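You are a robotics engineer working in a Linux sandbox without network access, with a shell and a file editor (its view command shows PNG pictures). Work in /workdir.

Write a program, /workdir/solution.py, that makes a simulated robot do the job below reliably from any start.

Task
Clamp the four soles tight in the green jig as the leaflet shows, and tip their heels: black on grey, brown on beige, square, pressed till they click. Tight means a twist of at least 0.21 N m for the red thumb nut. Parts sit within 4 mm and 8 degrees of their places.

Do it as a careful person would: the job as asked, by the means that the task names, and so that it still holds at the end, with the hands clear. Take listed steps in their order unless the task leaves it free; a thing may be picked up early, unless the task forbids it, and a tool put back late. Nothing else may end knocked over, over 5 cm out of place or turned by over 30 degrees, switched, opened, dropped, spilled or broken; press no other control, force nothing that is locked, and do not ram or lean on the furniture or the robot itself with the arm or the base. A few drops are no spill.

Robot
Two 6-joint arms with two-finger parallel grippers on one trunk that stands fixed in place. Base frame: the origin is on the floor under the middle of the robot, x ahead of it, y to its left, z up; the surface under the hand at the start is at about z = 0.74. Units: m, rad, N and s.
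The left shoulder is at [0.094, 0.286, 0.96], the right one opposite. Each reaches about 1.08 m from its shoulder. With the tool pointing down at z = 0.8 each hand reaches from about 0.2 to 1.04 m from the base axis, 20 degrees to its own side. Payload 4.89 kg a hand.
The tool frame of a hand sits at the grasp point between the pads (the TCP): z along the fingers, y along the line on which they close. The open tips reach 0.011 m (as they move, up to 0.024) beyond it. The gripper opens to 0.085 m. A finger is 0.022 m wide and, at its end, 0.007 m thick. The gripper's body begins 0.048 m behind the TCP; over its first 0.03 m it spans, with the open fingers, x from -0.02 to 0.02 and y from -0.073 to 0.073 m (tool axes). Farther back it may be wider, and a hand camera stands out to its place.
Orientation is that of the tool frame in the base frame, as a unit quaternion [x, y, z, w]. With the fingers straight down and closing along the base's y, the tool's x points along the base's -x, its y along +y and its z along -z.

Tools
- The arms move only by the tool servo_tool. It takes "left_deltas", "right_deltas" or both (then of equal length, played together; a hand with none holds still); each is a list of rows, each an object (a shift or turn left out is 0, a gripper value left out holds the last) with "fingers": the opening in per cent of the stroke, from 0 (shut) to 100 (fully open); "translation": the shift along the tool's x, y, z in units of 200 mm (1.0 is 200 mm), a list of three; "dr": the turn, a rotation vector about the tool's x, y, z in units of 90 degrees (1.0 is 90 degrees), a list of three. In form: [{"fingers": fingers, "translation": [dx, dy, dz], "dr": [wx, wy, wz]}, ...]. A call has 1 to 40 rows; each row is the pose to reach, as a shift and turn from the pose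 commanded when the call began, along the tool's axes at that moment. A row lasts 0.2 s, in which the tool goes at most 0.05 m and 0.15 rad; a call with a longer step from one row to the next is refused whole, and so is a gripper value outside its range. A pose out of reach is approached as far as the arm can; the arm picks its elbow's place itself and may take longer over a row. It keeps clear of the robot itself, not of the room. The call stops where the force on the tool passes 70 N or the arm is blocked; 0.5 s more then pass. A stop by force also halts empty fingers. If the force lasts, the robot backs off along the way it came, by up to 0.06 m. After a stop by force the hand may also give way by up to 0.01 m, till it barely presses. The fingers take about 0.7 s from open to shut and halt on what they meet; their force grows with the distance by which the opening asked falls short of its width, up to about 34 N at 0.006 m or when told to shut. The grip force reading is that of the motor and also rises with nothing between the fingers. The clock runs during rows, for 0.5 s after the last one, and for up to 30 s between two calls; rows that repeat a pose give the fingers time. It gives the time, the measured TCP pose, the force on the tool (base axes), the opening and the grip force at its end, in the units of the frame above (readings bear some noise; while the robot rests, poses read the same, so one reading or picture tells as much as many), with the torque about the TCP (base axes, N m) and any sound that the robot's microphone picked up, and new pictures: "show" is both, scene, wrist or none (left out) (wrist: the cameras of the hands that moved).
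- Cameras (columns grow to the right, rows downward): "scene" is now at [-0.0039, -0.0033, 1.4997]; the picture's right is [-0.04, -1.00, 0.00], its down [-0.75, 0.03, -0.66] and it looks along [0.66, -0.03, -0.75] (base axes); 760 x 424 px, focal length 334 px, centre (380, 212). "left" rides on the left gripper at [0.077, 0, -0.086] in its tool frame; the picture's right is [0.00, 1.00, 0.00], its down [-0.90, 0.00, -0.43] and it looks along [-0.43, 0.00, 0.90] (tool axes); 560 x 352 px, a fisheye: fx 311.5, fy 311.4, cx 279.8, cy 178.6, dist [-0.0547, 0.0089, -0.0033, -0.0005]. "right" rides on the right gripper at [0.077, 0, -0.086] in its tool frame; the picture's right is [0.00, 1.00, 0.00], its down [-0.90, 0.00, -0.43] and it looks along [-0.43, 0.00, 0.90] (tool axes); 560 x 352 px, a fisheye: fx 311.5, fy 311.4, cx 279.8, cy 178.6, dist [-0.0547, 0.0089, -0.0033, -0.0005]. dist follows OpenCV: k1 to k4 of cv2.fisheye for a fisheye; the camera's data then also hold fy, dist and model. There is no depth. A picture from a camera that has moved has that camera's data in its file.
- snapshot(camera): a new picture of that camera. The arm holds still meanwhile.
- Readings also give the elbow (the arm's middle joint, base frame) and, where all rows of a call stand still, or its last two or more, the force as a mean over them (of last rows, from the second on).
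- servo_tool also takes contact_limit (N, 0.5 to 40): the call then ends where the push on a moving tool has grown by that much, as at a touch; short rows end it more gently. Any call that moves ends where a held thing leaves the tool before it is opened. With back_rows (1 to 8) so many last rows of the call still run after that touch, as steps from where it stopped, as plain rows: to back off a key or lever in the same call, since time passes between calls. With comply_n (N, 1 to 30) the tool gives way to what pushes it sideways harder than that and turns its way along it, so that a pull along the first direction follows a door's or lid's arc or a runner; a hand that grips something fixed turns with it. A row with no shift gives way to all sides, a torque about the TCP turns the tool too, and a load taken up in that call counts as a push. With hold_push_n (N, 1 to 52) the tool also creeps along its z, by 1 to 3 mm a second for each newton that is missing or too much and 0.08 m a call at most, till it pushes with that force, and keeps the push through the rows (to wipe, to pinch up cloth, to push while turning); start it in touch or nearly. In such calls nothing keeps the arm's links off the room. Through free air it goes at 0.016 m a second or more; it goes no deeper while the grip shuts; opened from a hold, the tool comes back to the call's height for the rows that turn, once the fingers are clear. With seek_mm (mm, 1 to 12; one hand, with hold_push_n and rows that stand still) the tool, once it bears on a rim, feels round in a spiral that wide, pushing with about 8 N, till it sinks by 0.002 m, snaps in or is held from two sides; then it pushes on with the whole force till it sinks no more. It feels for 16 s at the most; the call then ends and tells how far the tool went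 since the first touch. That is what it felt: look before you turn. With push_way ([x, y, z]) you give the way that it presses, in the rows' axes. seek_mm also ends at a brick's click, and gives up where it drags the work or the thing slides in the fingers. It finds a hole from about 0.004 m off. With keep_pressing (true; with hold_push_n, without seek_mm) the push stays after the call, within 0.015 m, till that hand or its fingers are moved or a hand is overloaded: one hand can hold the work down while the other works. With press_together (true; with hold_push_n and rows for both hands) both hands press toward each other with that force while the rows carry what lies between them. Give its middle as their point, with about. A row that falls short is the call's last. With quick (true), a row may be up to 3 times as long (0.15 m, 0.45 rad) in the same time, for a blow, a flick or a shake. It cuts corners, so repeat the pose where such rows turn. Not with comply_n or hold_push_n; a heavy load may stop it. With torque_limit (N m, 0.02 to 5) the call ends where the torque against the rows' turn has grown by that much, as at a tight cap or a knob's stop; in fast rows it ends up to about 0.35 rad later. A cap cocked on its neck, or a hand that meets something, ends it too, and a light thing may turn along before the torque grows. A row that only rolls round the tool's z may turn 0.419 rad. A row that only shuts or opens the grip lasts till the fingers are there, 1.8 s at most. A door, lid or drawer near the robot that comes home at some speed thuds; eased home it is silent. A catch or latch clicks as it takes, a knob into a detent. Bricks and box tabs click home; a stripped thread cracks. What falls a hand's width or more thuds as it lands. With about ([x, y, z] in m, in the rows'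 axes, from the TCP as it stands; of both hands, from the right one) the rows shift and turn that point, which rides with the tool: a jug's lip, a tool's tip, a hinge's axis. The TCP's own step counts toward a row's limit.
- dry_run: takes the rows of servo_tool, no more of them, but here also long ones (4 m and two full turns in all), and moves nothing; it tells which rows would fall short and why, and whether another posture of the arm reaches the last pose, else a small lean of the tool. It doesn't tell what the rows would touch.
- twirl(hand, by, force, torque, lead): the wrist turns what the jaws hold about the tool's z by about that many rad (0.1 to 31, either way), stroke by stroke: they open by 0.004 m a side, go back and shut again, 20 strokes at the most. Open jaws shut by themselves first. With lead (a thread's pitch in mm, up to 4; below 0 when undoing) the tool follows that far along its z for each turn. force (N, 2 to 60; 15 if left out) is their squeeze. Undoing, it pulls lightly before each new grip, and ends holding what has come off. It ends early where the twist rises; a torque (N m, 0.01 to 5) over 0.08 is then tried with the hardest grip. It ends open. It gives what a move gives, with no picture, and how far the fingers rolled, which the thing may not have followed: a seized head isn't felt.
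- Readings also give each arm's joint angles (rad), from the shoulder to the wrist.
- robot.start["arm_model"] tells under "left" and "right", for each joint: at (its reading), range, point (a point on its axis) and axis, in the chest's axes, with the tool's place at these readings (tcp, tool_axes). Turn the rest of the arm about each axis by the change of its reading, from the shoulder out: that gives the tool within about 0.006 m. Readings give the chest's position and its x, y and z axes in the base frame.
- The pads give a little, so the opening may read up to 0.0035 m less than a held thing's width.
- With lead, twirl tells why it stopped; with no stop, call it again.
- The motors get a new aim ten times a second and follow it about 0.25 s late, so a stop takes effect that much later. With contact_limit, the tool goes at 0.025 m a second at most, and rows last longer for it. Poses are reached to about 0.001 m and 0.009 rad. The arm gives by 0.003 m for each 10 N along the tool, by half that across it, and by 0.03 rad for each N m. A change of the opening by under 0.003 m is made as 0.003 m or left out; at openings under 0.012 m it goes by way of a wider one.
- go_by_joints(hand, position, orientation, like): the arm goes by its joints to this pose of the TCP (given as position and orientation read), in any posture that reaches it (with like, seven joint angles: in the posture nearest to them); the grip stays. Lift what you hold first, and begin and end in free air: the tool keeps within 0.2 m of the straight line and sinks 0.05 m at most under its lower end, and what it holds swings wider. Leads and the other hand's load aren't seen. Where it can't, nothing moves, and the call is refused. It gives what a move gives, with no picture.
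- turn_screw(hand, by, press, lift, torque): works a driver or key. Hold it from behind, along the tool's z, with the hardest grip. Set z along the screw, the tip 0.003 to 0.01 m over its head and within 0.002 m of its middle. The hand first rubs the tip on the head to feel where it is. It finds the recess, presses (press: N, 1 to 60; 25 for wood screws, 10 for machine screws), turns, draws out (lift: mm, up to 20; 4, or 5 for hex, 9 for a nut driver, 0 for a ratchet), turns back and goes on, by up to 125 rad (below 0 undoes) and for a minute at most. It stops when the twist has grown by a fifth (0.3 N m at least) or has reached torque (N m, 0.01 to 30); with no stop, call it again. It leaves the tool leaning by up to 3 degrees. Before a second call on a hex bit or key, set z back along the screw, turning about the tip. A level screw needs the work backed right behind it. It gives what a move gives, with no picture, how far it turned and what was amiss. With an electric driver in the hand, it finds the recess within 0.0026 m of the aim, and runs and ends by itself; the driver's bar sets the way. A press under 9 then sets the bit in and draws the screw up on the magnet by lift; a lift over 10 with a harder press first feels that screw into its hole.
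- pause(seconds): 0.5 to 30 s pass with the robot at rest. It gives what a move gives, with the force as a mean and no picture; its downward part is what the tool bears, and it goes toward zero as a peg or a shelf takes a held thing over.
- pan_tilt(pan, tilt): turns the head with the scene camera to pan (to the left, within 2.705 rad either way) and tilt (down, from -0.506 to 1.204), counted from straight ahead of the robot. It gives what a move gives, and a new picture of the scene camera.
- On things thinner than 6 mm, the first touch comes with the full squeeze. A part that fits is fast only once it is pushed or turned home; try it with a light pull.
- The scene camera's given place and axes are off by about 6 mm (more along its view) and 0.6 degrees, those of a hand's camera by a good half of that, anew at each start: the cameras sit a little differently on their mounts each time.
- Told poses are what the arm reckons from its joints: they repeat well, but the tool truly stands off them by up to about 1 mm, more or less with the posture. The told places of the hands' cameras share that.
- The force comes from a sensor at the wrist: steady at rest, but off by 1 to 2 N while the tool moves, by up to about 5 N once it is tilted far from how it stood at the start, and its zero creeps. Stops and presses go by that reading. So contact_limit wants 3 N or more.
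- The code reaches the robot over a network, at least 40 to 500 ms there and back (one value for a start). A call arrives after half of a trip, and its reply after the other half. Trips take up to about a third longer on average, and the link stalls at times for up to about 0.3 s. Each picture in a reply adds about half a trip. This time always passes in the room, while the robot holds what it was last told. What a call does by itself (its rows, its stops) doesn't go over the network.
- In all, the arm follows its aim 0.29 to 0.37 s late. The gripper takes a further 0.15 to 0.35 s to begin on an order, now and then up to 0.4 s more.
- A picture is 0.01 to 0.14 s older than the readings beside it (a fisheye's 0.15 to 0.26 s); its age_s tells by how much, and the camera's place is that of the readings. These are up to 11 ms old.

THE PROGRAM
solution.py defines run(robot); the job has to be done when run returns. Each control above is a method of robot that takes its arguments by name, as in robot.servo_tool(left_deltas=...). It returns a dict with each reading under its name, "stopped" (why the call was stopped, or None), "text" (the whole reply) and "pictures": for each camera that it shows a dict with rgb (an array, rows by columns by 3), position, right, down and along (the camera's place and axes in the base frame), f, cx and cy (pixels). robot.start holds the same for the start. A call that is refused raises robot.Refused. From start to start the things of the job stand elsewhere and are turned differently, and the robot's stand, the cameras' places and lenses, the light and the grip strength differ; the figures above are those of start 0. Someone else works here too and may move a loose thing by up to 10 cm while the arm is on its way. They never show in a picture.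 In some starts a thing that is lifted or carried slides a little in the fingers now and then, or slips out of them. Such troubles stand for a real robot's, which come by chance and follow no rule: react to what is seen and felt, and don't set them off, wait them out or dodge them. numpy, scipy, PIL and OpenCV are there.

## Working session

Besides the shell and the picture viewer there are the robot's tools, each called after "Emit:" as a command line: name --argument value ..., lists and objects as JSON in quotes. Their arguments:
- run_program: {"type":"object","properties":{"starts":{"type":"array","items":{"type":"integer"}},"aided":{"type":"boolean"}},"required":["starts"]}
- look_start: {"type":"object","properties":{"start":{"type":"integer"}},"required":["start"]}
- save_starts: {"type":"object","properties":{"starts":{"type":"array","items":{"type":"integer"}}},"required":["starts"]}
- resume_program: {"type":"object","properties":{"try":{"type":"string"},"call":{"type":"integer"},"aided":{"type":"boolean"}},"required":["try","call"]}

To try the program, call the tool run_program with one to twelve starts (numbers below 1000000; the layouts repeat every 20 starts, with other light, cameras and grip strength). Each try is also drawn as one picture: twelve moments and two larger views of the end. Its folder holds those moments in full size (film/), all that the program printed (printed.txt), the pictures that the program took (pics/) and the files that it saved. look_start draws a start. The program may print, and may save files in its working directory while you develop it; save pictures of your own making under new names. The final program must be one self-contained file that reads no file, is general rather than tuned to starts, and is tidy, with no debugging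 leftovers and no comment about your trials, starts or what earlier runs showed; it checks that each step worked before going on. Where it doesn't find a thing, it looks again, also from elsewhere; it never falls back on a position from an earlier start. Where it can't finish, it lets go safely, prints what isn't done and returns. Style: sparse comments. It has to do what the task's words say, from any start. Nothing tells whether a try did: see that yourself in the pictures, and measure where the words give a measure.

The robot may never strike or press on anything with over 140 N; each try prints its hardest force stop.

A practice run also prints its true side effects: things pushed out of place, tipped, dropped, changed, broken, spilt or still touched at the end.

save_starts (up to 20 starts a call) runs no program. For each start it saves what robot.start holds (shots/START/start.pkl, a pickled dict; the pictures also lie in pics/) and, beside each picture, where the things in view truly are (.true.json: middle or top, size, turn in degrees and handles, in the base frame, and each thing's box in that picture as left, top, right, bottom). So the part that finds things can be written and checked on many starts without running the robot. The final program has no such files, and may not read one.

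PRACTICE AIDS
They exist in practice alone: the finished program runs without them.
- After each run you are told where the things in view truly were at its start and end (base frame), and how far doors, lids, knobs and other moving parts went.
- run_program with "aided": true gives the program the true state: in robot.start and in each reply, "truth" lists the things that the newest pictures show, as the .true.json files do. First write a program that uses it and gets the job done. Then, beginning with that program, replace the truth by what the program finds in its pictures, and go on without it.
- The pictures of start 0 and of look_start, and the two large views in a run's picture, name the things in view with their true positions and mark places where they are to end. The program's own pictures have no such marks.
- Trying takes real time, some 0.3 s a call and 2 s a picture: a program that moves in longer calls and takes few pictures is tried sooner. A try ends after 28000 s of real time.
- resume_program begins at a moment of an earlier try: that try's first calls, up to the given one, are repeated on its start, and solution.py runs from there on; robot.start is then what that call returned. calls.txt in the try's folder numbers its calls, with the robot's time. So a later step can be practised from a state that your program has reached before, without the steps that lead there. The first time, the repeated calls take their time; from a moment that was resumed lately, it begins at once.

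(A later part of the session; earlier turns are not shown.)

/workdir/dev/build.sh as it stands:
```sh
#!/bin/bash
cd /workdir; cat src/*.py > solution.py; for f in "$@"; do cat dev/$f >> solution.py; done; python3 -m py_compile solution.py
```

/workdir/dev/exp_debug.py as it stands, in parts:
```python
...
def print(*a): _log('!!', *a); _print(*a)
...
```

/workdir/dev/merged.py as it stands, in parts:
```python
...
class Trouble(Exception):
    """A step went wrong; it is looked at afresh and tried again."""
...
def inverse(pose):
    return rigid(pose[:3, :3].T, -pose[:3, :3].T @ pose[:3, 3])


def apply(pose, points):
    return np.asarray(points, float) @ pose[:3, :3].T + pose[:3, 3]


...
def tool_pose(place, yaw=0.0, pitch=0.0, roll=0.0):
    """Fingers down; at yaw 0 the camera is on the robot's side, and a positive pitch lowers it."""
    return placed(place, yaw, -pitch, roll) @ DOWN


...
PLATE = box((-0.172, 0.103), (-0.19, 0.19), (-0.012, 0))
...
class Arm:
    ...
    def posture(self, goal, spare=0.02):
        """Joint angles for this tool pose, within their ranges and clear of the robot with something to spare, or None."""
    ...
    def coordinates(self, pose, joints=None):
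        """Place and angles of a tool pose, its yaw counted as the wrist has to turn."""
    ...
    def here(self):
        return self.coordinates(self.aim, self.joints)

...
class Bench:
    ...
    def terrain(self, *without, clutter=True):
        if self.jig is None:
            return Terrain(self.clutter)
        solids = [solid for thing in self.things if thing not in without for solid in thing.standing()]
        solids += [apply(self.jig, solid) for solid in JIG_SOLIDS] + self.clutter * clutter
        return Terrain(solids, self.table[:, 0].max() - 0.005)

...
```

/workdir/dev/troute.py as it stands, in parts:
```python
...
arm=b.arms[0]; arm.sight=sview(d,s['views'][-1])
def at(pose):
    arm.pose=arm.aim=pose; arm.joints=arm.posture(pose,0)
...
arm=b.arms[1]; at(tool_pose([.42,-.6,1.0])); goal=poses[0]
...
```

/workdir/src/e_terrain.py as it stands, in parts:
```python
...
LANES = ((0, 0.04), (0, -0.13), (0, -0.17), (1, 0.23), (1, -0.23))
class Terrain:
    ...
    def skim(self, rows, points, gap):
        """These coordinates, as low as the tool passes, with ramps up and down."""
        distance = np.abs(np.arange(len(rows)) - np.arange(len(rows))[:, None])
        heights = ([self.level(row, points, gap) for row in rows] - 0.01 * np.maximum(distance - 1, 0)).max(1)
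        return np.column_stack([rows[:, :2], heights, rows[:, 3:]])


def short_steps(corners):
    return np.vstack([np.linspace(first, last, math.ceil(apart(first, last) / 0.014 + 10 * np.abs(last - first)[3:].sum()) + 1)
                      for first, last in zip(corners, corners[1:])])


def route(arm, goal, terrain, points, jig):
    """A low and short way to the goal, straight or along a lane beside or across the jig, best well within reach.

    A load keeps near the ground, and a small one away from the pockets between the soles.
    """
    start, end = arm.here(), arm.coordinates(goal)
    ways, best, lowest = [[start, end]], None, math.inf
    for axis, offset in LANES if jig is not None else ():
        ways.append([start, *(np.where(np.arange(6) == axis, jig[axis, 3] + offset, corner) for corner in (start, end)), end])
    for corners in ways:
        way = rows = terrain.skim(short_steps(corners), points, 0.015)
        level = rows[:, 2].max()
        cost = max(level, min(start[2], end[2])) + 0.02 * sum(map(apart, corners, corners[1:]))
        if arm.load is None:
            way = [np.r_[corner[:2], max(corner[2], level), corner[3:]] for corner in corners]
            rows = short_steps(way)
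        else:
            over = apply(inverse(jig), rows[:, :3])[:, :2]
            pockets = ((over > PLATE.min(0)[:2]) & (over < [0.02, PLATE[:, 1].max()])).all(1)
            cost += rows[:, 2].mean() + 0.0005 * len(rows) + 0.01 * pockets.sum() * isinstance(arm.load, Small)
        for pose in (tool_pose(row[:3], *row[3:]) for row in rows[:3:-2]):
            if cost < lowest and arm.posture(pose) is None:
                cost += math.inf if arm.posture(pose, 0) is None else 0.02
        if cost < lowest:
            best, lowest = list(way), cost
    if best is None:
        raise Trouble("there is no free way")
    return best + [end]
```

```bash
cd /workdir; python3 - <<'E'
import re
p='src/e_terrain.py'; s=open(p).read()
i=s.index('def route(')
s=s[:i]+'''def raised(corners, level):
    return [np.r_[corner[:2], max(corner[2], level), corner[3:]] for corner in corners]


def route(arm, goal, terrain, points, jig):
    """A low and short way to the goal, straight or along a lane beside or across the jig, best well within reach.

    A load keeps near the ground, and a small one away from the pockets between the soles.
    """
    start, end = arm.here(), arm.coordinates(goal)
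    ways, options, lower = [[start, end]], [], min(start[2], end[2])
    for axis, offset in LANES if jig is not None else ():
        ways.append([start, *(np.where(np.arange(6) == axis, jig[axis, 3] + offset, corner) for corner in (start, end)), end])
    for corners in ways:
        rows = terrain.skim(short_steps(corners), points, 0.015)
        cost = 0.02 * sum(map(apart, corners, corners[1:]))
        if arm.load is None:
            for level in np.unique(rows[:, 2]):
                straight = short_steps(raised(corners, level))
                if (straight[:, 2] > rows[:, 2] - 1e-6).all():
                    break
            options += [(cost + max(level, lower), raised(corners, level), straight), (cost + 2, *[raised(rows, lower)] * 2)]
        else:
            over = apply(inverse(jig), rows[:, :3])[:, :2]
            pockets = ((over > PLATE.min(0)[:2]) & (over < [0.02, PLATE[:, 1].max()])).all(1).sum() * isinstance(arm.load, Small)
            cost += max(rows[:, 2].max(), lower) + rows[:, 2].mean() + 0.0005 * len(rows) + 0.01 * pockets
            options.append((cost, rows, rows))
    best, lowest = None, math.inf
    for cost, way, rows in sorted(options, key=lambda option: option[0]):
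        for pose in (tool_pose(row[:3], *row[3:]) for row in rows[:3:-2]):
            if cost < lowest and arm.posture(pose) is None:
                cost += math.inf if arm.posture(pose, 0) is None else 0.02
        if cost < lowest:
            best, lowest = list(way), cost
    if best is None:
        raise Trouble("there is no free way")
    return best + [end]
'''
open(p,'w').write(s)
E
awk 'length($0)>130 {print FILENAME":"FNR": "$0}' src/*.py; dev/build.sh exp_debug.py; cd dev; cat lib.py | head -12; cat >> troute.py <<'E'
print('====')
t=time.process_time(); print(np.array(route(arm,goal,T,pts,b.jig)), time.process_time()-t)
at(goal); print(np.array(route(arm,tool_pose([.42,-.6,1.0]),T,pts,b.jig)))
E
export OMP_NUM_THREADS=1 OPENBLAS_NUM_THREADS=1; python3 troute.py | sed -n '/====/,$p'
```

```text
import glob,sys,types
def load():
    src=''.join(open(f).read() for f in sorted(glob.glob('/workdir/src/*.py')))
    open('/workdir/dev/merged.py','w').write(src)
    sys.path.insert(0,'/workdir/dev')
    import merged; return merged
====
[[ 0.42  -0.6    1.    -0.     0.     0.   ]
 [ 0.877 -0.01   0.829 -0.978  0.25  -0.   ]
 [ 0.877 -0.01   0.829 -0.978  0.25  -0.   ]] 0.220596762
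[[ 0.877 -0.01   0.829 -0.978  0.25  -0.   ]
 [ 0.42  -0.6    1.    -0.     0.     0.   ]
 [ 0.42  -0.6    1.    -0.     0.     0.   ]]
```

```bash
cd /workdir; python3 - <<'E'
p='src/e_terrain.py'; s=open(p).read()
i=s.index('def raised(')
s=s[:i]+'''def route(arm, goal, terrain, points, jig):
    """A low and short way to the goal, straight or along a lane beside or across the jig, best well within reach.

    An empty hand stays over all on its way if it can; a load keeps near the ground, a small one off the jig's pockets.
    """
    start, end = arm.here(), arm.coordinates(goal)
    ways, options = [[start, end]], []
    for axis, offset in LANES if jig is not None else ():
        ways.append([start, *(np.where(np.arange(6) == axis, jig[axis, 3] + offset, corner) for corner in (start, end)), end])
    for corners in ways:
        straight = short_steps(corners)
        rows = terrain.skim(straight, points, 0.015)
        level = rows[:, 2].max()
        cost = max(level, min(start[2], end[2])) + 0.02 * sum(map(apart, corners, corners[1:]))
        if arm.load is None:
            high = [np.r_[corner[:2], max(corner[2], level), corner[3:]] for corner in corners]
            close = np.maximum(rows, straight)
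            options += [(cost, high, short_steps(high)), (cost + 2, close, close)]
        else:
            over = apply(inverse(jig), rows[:, :3])[:, :2]
            pockets = ((over > PLATE.min(0)[:2]) & (over < [0.02, PLATE[:, 1].max()])).all(1)
            cost += rows[:, 2].mean() + 0.0005 * len(rows) + 0.01 * pockets.sum() * isinstance(arm.load, Small)
            options.append((cost, rows, rows))
    best, lowest = None, math.inf
    for cost, way, rows in sorted(options, key=lambda option: option[0]):
        for pose in (tool_pose(row[:3], *row[3:]) for row in rows[:3:-2]):
            if cost < lowest and arm.posture(pose) is None:
                cost += math.inf if arm.posture(pose, 0) is None else 0.02
        if cost < lowest:
            best, lowest = list(way), cost
    if best is None:
        raise Trouble("there is no free way")
    return best + [end]
'''
open(p,'w').write(s)
E
dev/build.sh exp_debug.py; cd dev; export OMP_NUM_THREADS=1 OPENBLAS_NUM_THREADS=1; sed -i 's/^t=time.process_time(); print(np.array(route(arm,goal,T,pts,b.jig)), /t=time.process_time(); print(np.array(route(arm,goal,T,pts,b.jig))[::12], /; s/,T,pts,b.jig)))$/,T,pts,b.jig))[::12])/' troute.py; python3 troute.py | sed -n '/====/,$p'
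```

```text
====
[[ 0.42  -0.6    1.    -0.     0.     0.   ]
 [ 0.503 -0.493  0.969 -0.178  0.045 -0.   ]
 [ 0.586 -0.386  0.938 -0.356  0.091 -0.   ]
 [ 0.669 -0.278  0.907 -0.533  0.136 -0.   ]
 [ 0.752 -0.171  0.876 -0.711  0.182 -0.   ]
 [ 0.835 -0.064  0.845 -0.889  0.227 -0.   ]] 0.23655072099999996
[[ 0.877 -0.01   0.928 -0.978  0.25  -0.   ]]
```

Emit:
run_program --starts '[624,610,611,612,613,614,615,616,617,618,619]'

```text
start 624: the program ran to its end; ended at 1586 s after 407 calls; force stops 0; side effects: none; picture: runs/048_start624/film.png
truly, at the start (base frame, m): left grey sandal sole middle [0.658, 0.316, 0.763], turned 174.0 degrees; right grey sandal sole middle [0.741, -0.207, 0.763], turned -180.0 degrees; left beige sandal sole middle [0.629, 0.44, 0.763], turned 175.0 degrees; right beige sandal sole middle [0.743, -0.311, 0.763], turned -179.0 degrees; clamp bar middle [0.912, 0.047, 0.747], turned -90.0 degrees; red thumb nut middle [0.881, 0.322, 0.749], turned -95.0 degrees; red thumb nut middle [0.942, 0.387, 0.749], turned -87.0 degrees; black peg tip middle [0.869, 0.044, 0.748], turned -61.0 degrees; black peg tip middle [0.933, -0.381, 0.748], turned -28.0 degrees; brown peg tip middle [0.887, -0.026, 0.748], turned 65.0 degrees; brown peg tip middle [0.668, -0.393, 0.748], turned 117.0 degrees; water coupling middle [0.745, 0.575, 0.772], turned 90.0 degrees; seat core middle [0.65, 0.575, 0.748], turned -90.0 degrees; copper sprue bush middle [0.8, 0.575, 0.762], turned -90.0 degrees; guide pillar middle [0.865, 0.575, 0.792], turned -90.0 degrees; drilled holder middle [0.805, 0.575, 0.753], turned -90.0 degrees
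truly, at the end (base frame, m): left grey sandal sole middle [0.719, 0.194, 0.775], turned 180.0 degrees; right grey sandal sole middle [0.719, 0.095, 0.775], turned -180.0 degrees; left beige sandal sole middle [0.718, 0.003, 0.775], turned 180.0 degrees; right beige sandal sole middle [0.718, -0.094, 0.775], turned -179.0 degrees; clamp bar middle [0.758, 0.049, 0.773], turned -90.0 degrees; red thumb nut middle [0.758, -0.045, 0.789], turned -128.0 degrees; red thumb nut middle [0.758, 0.145, 0.789], turned -113.0 degrees; black peg tip middle [0.825, 0.192, 0.795], turned -90.0 degrees; black peg tip middle [0.824, 0.097, 0.794], turned 0.0 degrees; brown peg tip middle [0.824, 0.002, 0.794], turned 90.0 degrees; cavity block middle [0.65, 0.652, 0.766], turned -90.0 degrees; seat core middle [0.65, 0.575, 0.748], turned -90.0 degrees; brass thumb nut middle [0.63, 0.74, 0.749], turned 90.0 degrees; water coupling middle [0.745, 0.575, 0.772], turned 90.0 degrees; cavity block middle [0.75, 0.652, 0.766], turned 90.0 degrees; copper sprue bush middle [0.8, 0.575, 0.762], turned -90.0 degrees
Trying to set a black tip on the left grey sole: the black tip slipped out.
The soles are clamped and the heels are tipped.

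start 610: the program ran to its end; ended at 1422 s after 372 calls; force stops 0; side effects: none; picture: runs/048_start610/film.png
truly, at the start (base frame, m): left grey sandal sole middle [0.618, 0.213, 0.763], turned -178.0 degrees; right grey sandal sole middle [0.636, -0.336, 0.763], turned 178.0 degrees; left beige sandal sole middle [0.618, 0.319, 0.763], turned 179.0 degrees; right beige sandal sole middle [0.556, -0.462, 0.763], turned 170.0 degrees; clamp bar middle [0.806, -0.046, 0.747], turned -89.0 degrees; red thumb nut middle [0.65, 0.41, 0.749], turned 24.0 degrees; red thumb nut middle [0.834, 0.276, 0.749], turned -54.0 degrees; black peg tip middle [0.772, -0.215, 0.748], turned 52.0 degrees; black peg tip middle [0.875, -0.389, 0.748], turned 127.0 degrees; brown peg tip middle [0.856, -0.461, 0.748], turned -115.0 degrees; brown peg tip middle [0.814, -0.183, 0.762], turned -178.0 degrees; water coupling middle [0.645, 0.475, 0.772], turned 90.0 degrees; guide pillar middle [0.765, 0.475, 0.792], turned -90.0 degrees; copper sprue bush middle [0.7, 0.475, 0.762], turned -90.0 degrees; drilled holder middle [0.705, 0.475, 0.753], turned -90.0 degrees; seat core middle [0.55, 0.475, 0.748], turned -90.0 degrees
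truly, at the end (base frame, m): left grey sandal sole middle [0.618, 0.094, 0.775], turned 180.0 degrees; right grey sandal sole middle [0.618, -0.004, 0.775], turned 180.0 degrees; left beige sandal sole middle [0.619, -0.096, 0.775], turned 180.0 degrees; right beige sandal sole middle [0.618, -0.194, 0.775], turned -180.0 degrees; clamp bar middle [0.658, -0.05, 0.773], turned -90.0 degrees; red thumb nut middle [0.658, -0.145, 0.789], turned -32.0 degrees; red thumb nut middle [0.658, 0.045, 0.789], turned -55.0 degrees; black peg tip middle [0.724, -0.003, 0.794], turned 90.0 degrees; black peg tip middle [0.723, 0.093, 0.795], turned 90.0 degrees; brown peg tip middle [0.724, -0.097, 0.795], turned -90.0 degrees; brown peg tip middle [0.723, -0.193, 0.794], turned 180.0 degrees; brass thumb nut middle [0.53, 0.64, 0.749], turned 90.0 degrees; cavity block middle [0.55, 0.552, 0.766], turned -90.0 degrees; core pin middle [0.53, 0.715, 0.758], turned -90.0 degrees; seat core middle [0.55, 0.475, 0.748], turned -90.0 degrees; cavity block middle [0.65, 0.552, 0.766], turned 90.0 degrees
Trying to move the black tip aside: the black tip slipped out.
Trying to move the brown tip aside: the brown tip slipped out.
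The soles are clamped and the heels are tipped.

start 611: the program ran to its end; ended at 1423 s after 367 calls; force stops 0; side effects: none; picture: runs/048_start611/film.png
truly, at the start (base frame, m): left grey sandal sole middle [0.701, 0.365, 0.763], turned -179.0 degrees; right grey sandal sole middle [0.696, -0.164, 0.763], turned 179.0 degrees; left beige sandal sole middle [0.74, 0.508, 0.763], turned 1.0 degrees; right beige sandal sole middle [0.718, -0.268, 0.763], turned -179.0 degrees; clamp bar middle [0.902, 0.132, 0.747], turned -92.0 degrees; red thumb nut middle [0.902, 0.4, 0.749], turned 18.0 degrees; red thumb nut middle [0.899, 0.341, 0.749], turned 84.0 degrees; black peg tip middle [0.91, 0.098, 0.762], turned 8.0 degrees; black peg tip middle [0.987, -0.242, 0.748], turned -3.0 degrees; brown peg tip middle [0.846, 0.061, 0.76], turned -127.0 degrees; brown peg tip middle [0.749, -0.344, 0.748], turned -119.0 degrees; water coupling middle [0.745, 0.625, 0.772], turned 90.0 degrees; copper sprue bush middle [0.8, 0.625, 0.762], turned -90.0 degrees; seat core middle [0.65, 0.625, 0.748], turned -90.0 degrees; guide pillar middle [0.865, 0.625, 0.792], turned -90.0 degrees; drilled holder middle [0.805, 0.625, 0.753], turned -90.0 degrees
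truly, at the end (base frame, m): left grey sandal sole middle [0.719, 0.244, 0.775], turned 180.0 degrees; right grey sandal sole middle [0.718, 0.146, 0.775], turned -180.0 degrees; left beige sandal sole middle [0.719, 0.054, 0.775], turned -180.0 degrees; right beige sandal sole middle [0.718, -0.043, 0.775], turned -180.0 degrees; clamp bar middle [0.758, 0.099, 0.773], turned -90.0 degrees; red thumb nut middle [0.758, 0.195, 0.789], turned -7.0 degrees; red thumb nut middle [0.758, 0.005, 0.789], turned 56.0 degrees; black peg tip middle [0.824, 0.148, 0.794], turned 0.0 degrees; black peg tip middle [0.824, 0.242, 0.794], turned 0.0 degrees; brown peg tip middle [0.825, 0.053, 0.794], turned -90.0 degrees; brown peg tip middle [0.823, -0.041, 0.794], turned -90.0 degrees; seat core middle [0.65, 0.625, 0.748], turned -90.0 degrees; cavity block middle [0.65, 0.702, 0.766], turned -90.0 degrees; brass thumb nut middle [0.63, 0.79, 0.749], turned 90.0 degrees; cavity block middle [0.75, 0.702, 0.766], turned 90.0 degrees; core pin middle [0.63, 0.865, 0.758], turned -90.0 degrees
The soles are clamped and the heels are tipped.

start 612: the program ran to its end; ended at 1901 s after 495 calls; force stops 1, the hardest at 80 N; side effects: none; picture: runs/048_start612/film.png
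truly, at the start (base frame, m): left grey sandal sole middle [0.718, 0.413, 0.763], turned -178.0 degrees; right grey sandal sole middle [0.718, -0.113, 0.763], turned 179.0 degrees; left beige sandal sole middle [0.718, 0.519, 0.763], turned 179.0 degrees; right beige sandal sole middle [0.638, -0.249, 0.763], turned 177.0 degrees; clamp bar middle [0.9, 0.15, 0.747], turned -90.0 degrees; red thumb nut middle [0.964, 0.457, 0.749], turned -153.0 degrees; red thumb nut middle [0.726, 0.599, 0.749], turned 90.0 degrees; black peg tip middle [0.809, 0.071, 0.76], turned -97.0 degrees; black peg tip middle [0.739, 0.161, 0.76], turned -86.0 degrees; brown peg tip middle [0.954, -0.099, 0.748], turned -128.0 degrees; brown peg tip middle [0.669, -0.002, 0.76], turned 158.0 degrees; seat core middle [0.65, 0.675, 0.748], turned -90.0 degrees; cavity block middle [0.65, 0.752, 0.766], turned -90.0 degrees; water coupling middle [0.745, 0.675, 0.772], turned 90.0 degrees; copper sprue bush middle [0.8, 0.675, 0.762], turned -90.0 degrees; cavity block middle [0.75, 0.752, 0.766], turned 90.0 degrees
truly, at the end (base frame, m): left grey sandal sole middle [0.719, 0.294, 0.775], turned 180.0 degrees; right grey sandal sole middle [0.718, 0.197, 0.775], turned -180.0 degrees; left beige sandal sole middle [0.718, 0.104, 0.775], turned 180.0 degrees; right beige sandal sole middle [0.718, 0.006, 0.775], turned -179.0 degrees; clamp bar middle [0.757, 0.15, 0.773], turned -90.0 degrees; red thumb nut middle [0.758, 0.245, 0.789], turned -159.0 degrees; red thumb nut middle [0.758, 0.055, 0.789], turned 40.0 degrees; black peg tip middle [0.824, 0.293, 0.794], turned -2.0 degrees; black peg tip middle [0.824, 0.198, 0.794], turned -180.0 degrees; brown peg tip middle [0.824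, 0.009, 0.794], turned 179.0 degrees; brown peg tip middle [0.824, 0.101, 0.794], turned -2.0 degrees; seat core middle [0.65, 0.675, 0.748], turned -90.0 degrees; cavity block middle [0.65, 0.752, 0.766], turned -90.0 degrees; water coupling middle [0.745, 0.675, 0.772], turned 90.0 degrees; cavity block middle [0.75, 0.752, 0.766], turned 90.0 degrees
Trying to put the right grey sole in its place: the right grey sole slipped out.
Trying to put the red nut in its place: the red nut slipped out.
Trying to put the red nut in its place: the red nut slipped out.
Trying to set a black tip on the right grey sole: the black tip is gone.
The soles are clamped and the heels are tipped.

start 613: the program ran to its end; ended at 1691 s after 413 calls; force stops 0; side effects: none; picture: runs/048_start613/film.png
truly, at the start (base frame, m): left grey sandal sole middle [0.613, 0.339, 0.763], turned 178.0 degrees; right grey sandal sole middle [0.608, -0.207, 0.763], turned 177.0 degrees; left beige sandal sole middle [0.698, 0.463, 0.763], turned 5.0 degrees; right beige sandal sole middle [0.632, -0.351, 0.763], turned -5.0 degrees; clamp bar middle [0.851, 0.032, 0.747], turned -90.0 degrees; red thumb nut middle [0.888, 0.412, 0.749], turned 134.0 degrees; red thumb nut middle [0.884, 0.353, 0.749], turned 95.0 degrees; black peg tip middle [0.831, -0.37, 0.748], turned 59.0 degrees; black peg tip middle [0.84, -0.059, 0.762], turned 136.0 degrees; brown peg tip middle [0.931, -0.196, 0.76], turned -25.0 degrees; brown peg tip middle [0.881, -0.287, 0.748], turned -85.0 degrees; seat core middle [0.6, 0.575, 0.748], turned -90.0 degrees; water coupling middle [0.695, 0.575, 0.772], turned 90.0 degrees; cavity block middle [0.6, 0.652, 0.766], turned -90.0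 degrees; tip holder middle [0.919, -0.268, 0.753], turned -102.0 degrees; copper sprue bush middle [0.75, 0.575, 0.762], turned -90.0 degrees
truly, at the end (base frame, m): left grey sandal sole middle [0.668, 0.193, 0.775], turned 180.0 degrees; right grey sandal sole middle [0.668, 0.097, 0.775], turned 180.0 degrees; left beige sandal sole middle [0.668, 0.003, 0.775], turned 180.0 degrees; right beige sandal sole middle [0.669, -0.094, 0.775], turned -180.0 degrees; clamp bar middle [0.708, 0.05, 0.773], turned -90.0 degrees; red thumb nut middle [0.708, -0.045, 0.789], turned 112.0 degrees; red thumb nut middle [0.708, 0.145, 0.789], turned 96.0 degrees; black peg tip middle [0.773, 0.191, 0.794], turned 90.0 degrees; black peg tip middle [0.774, 0.097, 0.794], turned -180.0 degrees; brown peg tip middle [0.775, -0.093, 0.794], turned -180.0 degrees; brown peg tip middle [0.774, 0.002, 0.794], turned -90.0 degrees; cavity block middle [0.6, 0.652, 0.766], turned -90.0 degrees; seat core middle [0.6, 0.575, 0.748], turned -90.0 degrees; brass thumb nut middle [0.58, 0.74, 0.749], turned 90.0 degrees; water coupling middle [0.695, 0.575, 0.772], turned 90.0 degrees; core pin middle [0.58, 0.815, 0.758], turned -90.0 degrees
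Trying to set a brown tip on the right beige sole: the fingers met something above the brown tip.
Trying to set a brown tip on the right beige sole: the brown tip wasn't caught.
The soles are clamped and the heels are tipped.

start 614: the program ran to its end; ended at 1540 s after 389 calls; force stops 0; side effects: none; picture: runs/048_start614/film.png
truly, at the start (base frame, m): left grey sandal sole middle [0.618, 0.213, 0.763], turned -178.0 degrees; right grey sandal sole middle [0.609, -0.315, 0.763], turned 177.0 degrees; left beige sandal sole middle [0.604, 0.351, 0.763], turned -164.0 degrees; right beige sandal sole middle [0.624, -0.452, 0.763], turned 4.0 degrees; clamp bar middle [0.8, -0.05, 0.747], turned -90.0 degrees; red thumb nut middle [0.87, 0.397, 0.749], turned 43.0 degrees; red thumb nut middle [0.907, 0.225, 0.749], turned 144.0 degrees; black peg tip middle [0.714, -0.148, 0.76], turned -174.0 degrees; black peg tip middle [0.592, -0.199, 0.76], turned -58.0 degrees; brown peg tip middle [0.81, -0.069, 0.762], turned 79.0 degrees; brown peg tip middle [0.858, -0.42, 0.748], turned -126.0 degrees; water coupling middle [0.645, 0.475, 0.772], turned 90.0 degrees; seat core middle [0.55, 0.475, 0.748], turned -90.0 degrees; copper sprue bush middle [0.7, 0.475, 0.762], turned -90.0 degrees; guide pillar middle [0.765, 0.475, 0.792], turned -90.0 degrees; drilled holder middle [0.705, 0.475, 0.753], turned -90.0 degrees
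truly, at the end (base frame, m): left grey sandal sole middle [0.618, 0.094, 0.775], turned 180.0 degrees; right grey sandal sole middle [0.618, -0.004, 0.775], turned -180.0 degrees; left beige sandal sole middle [0.619, -0.097, 0.775], turned 180.0 degrees; right beige sandal sole middle [0.618, -0.194, 0.775], turned 180.0 degrees; clamp bar middle [0.658, -0.05, 0.773], turned -90.0 degrees; red thumb nut middle [0.658, 0.045, 0.789], turned 39.0 degrees; red thumb nut middle [0.658, -0.145, 0.789], turned 125.0 degrees; black peg tip middle [0.724, 0.093, 0.794], turned -90.0 degrees; black peg tip middle [0.724, -0.002, 0.794], turned -90.0 degrees; brown peg tip middle [0.725, -0.098, 0.794], turned -90.0 degrees; cavity block middle [0.55, 0.552, 0.766], turned -90.0 degrees; brass thumb nut middle [0.53, 0.64, 0.749], turned 90.0 degrees; core pin middle [0.53, 0.715, 0.758], turned -90.0 degrees; seat core middle [0.55, 0.475, 0.748], turned -90.0 degrees; cavity block middle [0.65, 0.552, 0.766], turned 90.0 degrees; water coupling middle [0.645, 0.475, 0.772], turned 90.0 degrees
Trying to put the red nut in its place: the red nut wasn't caught.
The soles are clamped and the heels are tipped.

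start 615: the program ran to its end; ended at 1367 s after 364 calls; force stops 0; side effects: none; picture: runs/048_start615/film.png
truly, at the start (base frame, m): left grey sandal sole middle [0.591, 0.128, 0.763], turned 173.0 degrees; right grey sandal sole middle [0.609, -0.407, 0.763], turned 178.0 degrees; left beige sandal sole middle [0.566, 0.265, 0.763], turned 1.0 degrees; right beige sandal sole middle [0.553, -0.525, 0.763], turned 177.0 degrees; clamp bar middle [0.797, -0.082, 0.747], turned 95.0 degrees; red thumb nut middle [0.897, 0.159, 0.749], turned 134.0 degrees; red thumb nut middle [0.805, 0.279, 0.749], turned 90.0 degrees; black peg tip middle [0.671, -0.197, 0.76], turned 153.0 degrees; black peg tip middle [0.727, -0.224, 0.76], turned 96.0 degrees; brown peg tip middle [0.901, -0.534, 0.748], turned -34.0 degrees; brown peg tip middle [0.777, -0.283, 0.748], turned 178.0 degrees; water coupling middle [0.645, 0.375, 0.772], turned 90.0 degrees; seat core middle [0.55, 0.375, 0.748], turned -90.0 degrees; copper sprue bush middle [0.7, 0.375, 0.762], turned -90.0 degrees; tip holder middle [0.805, -0.465, 0.753], turned -90.0 degrees; tipping leaflet middle [0.937, -0.15, 0.873], turned -90.0 degrees
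truly, at the end (base frame, m): left grey sandal sole middle [0.618, -0.007, 0.775], turned 180.0 degrees; right grey sandal sole middle [0.618, -0.103, 0.775], turned 180.0 degrees; left beige sandal sole middle [0.618, -0.197, 0.775], turned 180.0 degrees; right beige sandal sole middle [0.618, -0.294, 0.775], turned 180.0 degrees; clamp bar middle [0.658, -0.151, 0.773], turned 90.0 degrees; red thumb nut middle [0.658, -0.245, 0.789], turned 130.0 degrees; red thumb nut middle [0.658, -0.055, 0.789], turned 86.0 degrees; black peg tip middle [0.723, -0.008, 0.794], turned 180.0 degrees; black peg tip middle [0.723, -0.102, 0.794], turned 90.0 degrees; brown peg tip middle [0.724, -0.293, 0.794], turned 180.0 degrees; core pin middle [0.53, 0.615, 0.758], turned -90.0 degrees; brass thumb nut middle [0.53, 0.54, 0.749], turned 90.0 degrees; cavity block middle [0.55, 0.452, 0.766], turned -90.0 degrees; cavity block middle [0.65, 0.452, 0.766], turned 90.0 degrees; seat core middle [0.55, 0.375, 0.748], turned -90.0 degrees; cavity block middle [0.65, 0.858, 0.766], turned -90.0 degrees
The soles are clamped and the heels are tipped.

start 616: the program ran to its end; ended at 1504 s after 357 calls; force stops 0; side effects: none; picture: runs/048_start616/film.png
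truly, at the start (base frame, m): left grey sandal sole middle [0.709, 0.218, 0.763], turned 180.0 degrees; right grey sandal sole middle [0.722, -0.305, 0.763], turned 179.0 degrees; left beige sandal sole middle [0.725, 0.349, 0.763], turned 6.0 degrees; right beige sandal sole middle [0.722, -0.423, 0.763], turned -174.0 degrees; clamp bar middle [0.9, -0.032, 0.747], turned -89.0 degrees; red thumb nut middle [1.004, 0.27, 0.749], turned -75.0 degrees; red thumb nut middle [0.967, 0.209, 0.749], turned 154.0 degrees; black peg tip middle [0.959, -0.476, 0.748], turned 153.0 degrees; black peg tip middle [0.914, -0.41, 0.76], turned -147.0 degrees; brown peg tip middle [0.893, -0.507, 0.748], turned 64.0 degrees; brown peg tip middle [0.853, -0.107, 0.76], turned 130.0 degrees; water coupling middle [0.745, 0.475, 0.772], turned 90.0 degrees; seat core middle [0.65, 0.475, 0.748], turned -90.0 degrees; cavity block middle [0.65, 0.552, 0.766], turned -90.0 degrees; copper sprue bush middle [0.8, 0.475, 0.762], turned -90.0 degrees; tip holder middle [0.92, -0.365, 0.753], turned -74.0 degrees
truly, at the end (base frame, m): left grey sandal sole middle [0.719, 0.094, 0.775], turned 180.0 degrees; right grey sandal sole middle [0.718, -0.003, 0.775], turned -180.0 degrees; left beige sandal sole middle [0.719, -0.096, 0.775], turned -180.0 degrees; right beige sandal sole middle [0.719, -0.194, 0.775], turned -180.0 degrees; clamp bar middle [0.758, -0.049, 0.773], turned -90.0 degrees; red thumb nut middle [0.758, 0.045, 0.789], turned -79.0 degrees; red thumb nut middle [0.758, -0.145, 0.789], turned 162.0 degrees; black peg tip middle [0.824, -0.002, 0.795], turned 180.0 degrees; black peg tip middle [0.824, 0.092, 0.795], turned -180.0 degrees; brown peg tip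 middle [0.825, -0.097, 0.794], turned 180.0 degrees; brass thumb nut middle [0.63, 0.64, 0.749], turned 90.0 degrees; cavity block middle [0.65, 0.552, 0.766], turned -90.0 degrees; core pin middle [0.63, 0.715, 0.758], turned -90.0 degrees; seat core middle [0.65, 0.475, 0.748], turned -90.0 degrees; cavity block middle [0.75, 0.552, 0.766], turned 90.0 degrees; water coupling middle [0.745, 0.475, 0.772], turned 90.0 degrees
Trying to move the brown tip aside: the brown tip slipped out.
Trying to put the right beige sole in its place: the right beige sole wasn't caught.
The soles are clamped and the heels are tipped.

start 617: the program ran to its end; ended at 1670 s after 403 calls; force stops 0; side effects: none; picture: runs/048_start617/film.png
truly, at the start (base frame, m): left grey sandal sole middle [0.62, 0.319, 0.763], turned 179.0 degrees; right grey sandal sole middle [0.607, -0.212, 0.763], turned 179.0 degrees; left beige sandal sole middle [0.575, 0.447, 0.763], turned 176.0 degrees; right beige sandal sole middle [0.557, -0.347, 0.763], turned 179.0 degrees; clamp bar middle [0.801, 0.074, 0.747], turned -87.0 degrees; red thumb nut middle [0.782, 0.396, 0.749], turned 11.0 degrees; red thumb nut middle [0.892, 0.467, 0.749], turned -102.0 degrees; black peg tip middle [0.861, -0.394, 0.748], turned -47.0 degrees; black peg tip middle [0.854, -0.289, 0.748], turned 4.0 degrees; brown peg tip middle [0.81, -0.036, 0.762], turned -19.0 degrees; brown peg tip middle [0.599, 0.015, 0.76], turned 132.0 degrees; seat core middle [0.55, 0.575, 0.748], turned -90.0 degrees; water coupling middle [0.645, 0.575, 0.772], turned 90.0 degrees; cavity block middle [0.55, 0.652, 0.766], turned -90.0 degrees; copper sprue bush middle [0.7, 0.575, 0.762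], turned -90.0 degrees; drilled holder middle [0.705, 0.575, 0.753], turned -90.0 degrees
truly, at the end (base frame, m): left grey sandal sole middle [0.618, 0.194, 0.775], turned -180.0 degrees; right grey sandal sole middle [0.618, 0.097, 0.775], turned -180.0 degrees; left beige sandal sole middle [0.618, 0.003, 0.775], turned 180.0 degrees; right beige sandal sole middle [0.619, -0.094, 0.775], turned 180.0 degrees; clamp bar middle [0.659, 0.05, 0.773], turned -90.0 degrees; red thumb nut middle [0.658, 0.145, 0.789], turned -12.0 degrees; red thumb nut middle [0.658, -0.045, 0.789], turned -131.0 degrees; black peg tip middle [0.724, 0.098, 0.794], turned -90.0 degrees; black peg tip middle [0.723, 0.194, 0.794], turned 91.0 degrees; brown peg tip middle [0.724, -0.093, 0.794], turned 0.0 degrees; brown peg tip middle [0.724, 0.002, 0.794], turned 90.0 degrees; cavity block middle [0.55, 0.652, 0.766], turned -90.0 degrees; seat core middle [0.55, 0.575, 0.748], turned -90.0 degrees; brass thumb nut middle [0.53, 0.74, 0.749], turned 90.0 degrees; water coupling middle [0.645, 0.575, 0.772], turned 90.0 degrees; cavity block middle [0.65, 0.652, 0.766], turned 90.0 degrees
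Trying to set a black tip on the left grey sole: the black tip wasn't caught.
The soles are clamped and the heels are tipped.

start 618: the program ran to its end; ended at 1343 s after 341 calls; force stops 0; side effects: none; picture: runs/048_start618/film.png
truly, at the start (base frame, m): left grey sandal sole middle [0.594, 0.214, 0.763], turned -178.0 degrees; right grey sandal sole middle [0.618, -0.313, 0.763], turned 179.0 degrees; left beige sandal sole middle [0.514, 0.369, 0.763], turned -3.0 degrees; right beige sandal sole middle [0.507, -0.442, 0.763], turned 3.0 degrees; clamp bar middle [0.801, -0.037, 0.747], turned -91.0 degrees; red thumb nut middle [0.911, 0.211, 0.749], turned -138.0 degrees; red thumb nut middle [0.766, 0.28, 0.749], turned 25.0 degrees; black peg tip middle [0.717, -0.137, 0.76], turned 93.0 degrees; black peg tip middle [0.665, -0.121, 0.76], turned -12.0 degrees; brown peg tip middle [0.869, -0.403, 0.748], turned -34.0 degrees; brown peg tip middle [0.815, -0.244, 0.748], turned -46.0 degrees; tip holder middle [0.805, -0.365, 0.753], turned -90.0 degrees; water coupling middle [0.645, 0.475, 0.772], turned 90.0 degrees; copper sprue bush middle [0.7, 0.475, 0.762], turned -90.0 degrees; seat core middle [0.55, 0.475, 0.748], turned -90.0 degrees; guide pillar middle [0.765, 0.475, 0.792], turned -90.0 degrees
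truly, at the end (base frame, m): left grey sandal sole middle [0.619, 0.093, 0.775], turned -180.0 degrees; right grey sandal sole middle [0.619, -0.003, 0.775], turned 180.0 degrees; left beige sandal sole middle [0.618, -0.096, 0.775], turned -180.0 degrees; right beige sandal sole middle [0.619, -0.194, 0.775], turned -179.0 degrees; clamp bar middle [0.657, -0.05, 0.773], turned -90.0 degrees; red thumb nut middle [0.658, -0.145, 0.789], turned -139.0 degrees; red thumb nut middle [0.658, 0.045, 0.789], turned 32.0 degrees; black peg tip middle [0.725, 0.092, 0.795], turned 180.0 degrees; black peg tip middle [0.725, -0.002, 0.795], turned -90.0 degrees; brown peg tip middle [0.723, -0.097, 0.794], turned 0.0 degrees; brown peg tip middle [0.725, -0.192, 0.794], turned -90.0 degrees; cavity block middle [0.55, 0.552, 0.766], turned -90.0 degrees; brass thumb nut middle [0.53, 0.64, 0.749], turned 90.0 degrees; core pin middle [0.53, 0.715, 0.758], turned -90.0 degrees; seat core middle [0.55, 0.475, 0.748], turned -90.0 degrees; cavity block middle [0.65, 0.552, 0.766], turned 90.0 degrees
The soles are clamped and the heels are tipped.

start 619: the program ran to its end; ended at 1369 s after 349 calls; force stops 0; side effects: none; picture: runs/048_start619/film.png
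truly, at the start (base frame, m): left grey sandal sole middle [0.668, 0.213, 0.763], turned -178.0 degrees; right grey sandal sole middle [0.633, -0.314, 0.763], turned 179.0 degrees; left beige sandal sole middle [0.578, 0.355, 0.763], turned -178.0 degrees; right beige sandal sole middle [0.583, -0.442, 0.763], turned -172.0 degrees; clamp bar middle [0.845, -0.008, 0.747], turned -92.0 degrees; red thumb nut middle [0.76, 0.353, 0.749], turned 29.0 degrees; red thumb nut middle [0.898, 0.248, 0.749], turned 128.0 degrees; black peg tip middle [0.732, -0.046, 0.76], turned -151.0 degrees; black peg tip middle [0.811, -0.496, 0.76], turned -62.0 degrees; brown peg tip middle [0.807, -0.341, 0.748], turned -147.0 degrees; brown peg tip middle [0.78, -0.147, 0.76], turned 60.0 degrees; water coupling middle [0.695, 0.475, 0.772], turned 90.0 degrees; seat core middle [0.6, 0.475, 0.748], turned -90.0 degrees; copper sprue bush middle [0.75, 0.475, 0.762], turned -90.0 degrees; drilled holder middle [0.755, 0.475, 0.753], turned -90.0 degrees; guide pillar middle [0.815, 0.475, 0.792], turned -90.0 degrees
truly, at the end (base frame, m): left grey sandal sole middle [0.669, 0.094, 0.775], turned 180.0 degrees; right grey sandal sole middle [0.668, -0.004, 0.775], turned 180.0 degrees; left beige sandal sole middle [0.668, -0.097, 0.775], turned 180.0 degrees; right beige sandal sole middle [0.669, -0.193, 0.775], turned -180.0 degrees; clamp bar middle [0.707, -0.05, 0.773], turned -90.0 degrees; red thumb nut middle [0.708, 0.045, 0.789], turned 7.0 degrees; red thumb nut middle [0.708, -0.145, 0.789], turned 114.0 degrees; black peg tip middle [0.775, 0.092, 0.794], turned 180.0 degrees; black peg tip middle [0.773, -0.003, 0.794], turned 0.0 degrees; brown peg tip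 middle [0.774, -0.192, 0.795], turned -90.0 degrees; brown peg tip middle [0.773, -0.099, 0.794], turned 91.0 degrees; brass thumb nut middle [0.58, 0.64, 0.749], turned 90.0 degrees; cavity block middle [0.6, 0.552, 0.766], turned -90.0 degrees; core pin middle [0.58, 0.715, 0.758], turned -90.0 degrees; seat core middle [0.6, 0.475, 0.748], turned -90.0 degrees; cavity block middle [0.7, 0.552, 0.766], turned 90.0 degrees
The soles are clamped and the heels are tipped.
```

```bash
cd /workdir; echo == 612; grep -n -B3 -A1 "passed its limit" runs/048_start612/log.txt | cut -c1-210; grep -n -B9 "is gone" runs/048_start612/log.txt | cut -c1-170; echo == 613; grep -n -B5 -A14 "met something" runs/048_start613/log.txt | cut -c1-190; ls runs/048_start614/film
```

```text
== 612
30-[91 293s]   held w 0.0316 off [ 0.4 -0.2  0.7]
31-[94 304s]   hover off [-0.2  0.1 25.1] w 0.0304 
32-[95 308s]     servo_tool {'contact_limit': 5} left [0.748  0.1961 0.7837] F [-13.7, 5.0, 37.6] w 0.0296 stopped in row 15 (left hand): touch
33:[96 311s]     servo_tool {'hold_push_n': 10, 'seek_mm': 3} left [0.745  0.1939 0.7961] F [-1.6, -0.8, 13.7] w 0.0112 the left tool went since the first touch: [-0.0035, -0.0025, 0.0088]|stops so far: 1, the 
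34-[97 312s]     servo_tool {'contact_limit': 5} left [0.7449 0.1941 0.7957] F [-1.6, -0.2, 2.7] w 0.0108 stops so far: 1, the hardest at 80 N|stopped in row 1 (left hand): touch
390-[359 1408s]     servo_tool {} left [0.7357 0.1973 0.9229] F [0.1, 0.0, -1.4] w 0.0852 stops so far: 1, the hardest at 80 N
391-[359 1408s]   saw right grey sole q0.93 [0.7181 0.1976 0.7521] yaw 0 tilt 0.5 moved 0.3 seat [-0.3 -0.3  0.1] 0.5 
392-[360 1412s]     servo_tool {} left [0.4585 0.0986 0.8283] F [0.7, 0.0, -1.6] w 0.0852 stops so far: 1, the hardest at 80 N
393-[361 1416s]     servo_tool {} left [0.4585 0.0985 0.8284] F [0.5, -0.3, -1.6] w 0.0852 stops so far: 1, the hardest at 80 N
394-[361 1416s]   saw black tip q-0.00 [0.4687 0.0911 0.7602] yaw -7 tilt 116.1 moved 15.2  
395-[361 1416s] SEEK black tip [0.4575 0.0995 0.7542]
396-[362 1419s]     servo_tool {} left [0.396  0.1185 0.9086] F [1.0, -0.1, -1.5] w 0.0852 stops so far: 1, the hardest at 80 N
397-[363 1423s]     servo_tool {} left [0.4361 0.1188 0.9089] F [0.0, -0.6, -1.4] w 0.0852 stops so far: 1, the hardest at 80 N
398-[364 1429s]     servo_tool {} left [0.4357 0.1183 0.909 ] F [0.3, 0.0, -2.2] w 0.0852 stops so far: 1, the hardest at 80 N
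399:[364 1429s] !! Trying to set a black tip on the right grey sole: the black tip is gone.
== 613
124-[305 1300s] PUT brown tip [ 0.9396 -0.1831  0.7453] cpu 146
125-[308 1321s]   saw brown tip q0.50 [ 0.9508 -0.1843  0.7417] yaw -109 tilt 14.7 moved 11.8  
126-[310 1328s]   saw brown tip q0.54 [ 0.9343 -0.184   0.7542] yaw 63 tilt 0.0 moved 10.4  
127-[310 1328s]   take right [ 0.9302 -0.192   0.7784] [1.1 0.  0. ] 0.023 ROUGH -> [ 0.4025 -0.0078  0.7784] [1.05 0.   0.  ] 0.023 False
128-[315 1342s]     servo_tool {'contact_limit': 5} right [ 0.9311 -0.1911  0.7881] F [-2.7, -1.0, 0.4] w 0.0227 stopped in row 9 (right hand): touch
129:[315 1342s] !! Trying to set a brown tip on the right beige sole: the fingers met something above the brown tip.
130-[315 1342s] PUT brown tip [ 0.9343 -0.184   0.7542] cpu 158
131-[318 1353s]   saw brown tip q0.61 [ 0.9351 -0.1992  0.7614] yaw -7 tilt 56.0 moved 16.8  
132-[320 1362s]   saw brown tip q0.62 [ 0.9355 -0.1988  0.7606] yaw -16 tilt 56.5 moved 1.0  
133-[320 1362s]   take right [ 0.937  -0.1969  0.7815] [0.89 0.3  0.  ] 0.028 ROUGH -> [ 0.4095 -0.      0.77  ] [0.  0.3 0. ] 0.028 False
134-[326 1378s]     shut on 0.0051 [ 0.9368 -0.1972  0.7815]
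135-[326 1378s]   held w 0.0051 off [-0.2 -0.3 -0. ]
136-[330 1396s]   hover off [ 0.4  0.  11.7] w 0.0049 
137-[331 1400s]     servo_tool {'contact_limit': 3} right [0.4095 0.0001 0.7692] F [0.8, -0.3, 0.3] w 0.0049 stopped in row 16 (right hand): touch
138-[333 1402s] PUT brown tip [0.4075 0.0001 0.7483] cpu 167
139-[336 1414s]   saw right beige sole q0.98 [ 0.6698 -0.0938  0.7522] yaw 0 tilt 0.0 moved 0.4 seat [ 0.7 -1.   0.2] 0.2 
140-[338 1421s]   saw brown tip q0.77 [ 0.4023 -0.0003  0.7483] yaw -44 tilt 87.7 moved 5.2  
141-[338 1421s]   take right [ 0.4019 -0.0163  0.7666] [-1.47 -1.1   0.09] 0.028  -> [ 0.7577 -0.0934  0.8226] [0.01 0.43 0.  ] 0.028 True
142-[345 1439s]     shut on 0.0 [ 0.4016 -0.0163  0.7666]
143-[346 1440s] !! Trying to set a brown tip on the right beige sole: the brown tip wasn't caught.
00_0s.png
01_44s.png
02_73s.png
03_156s.png
04_234s.png
05_337s.png
06_433s.png
07_610s.png
08_888s.png
09_1218s.png
10_1355s.png
11_1540s.png
```

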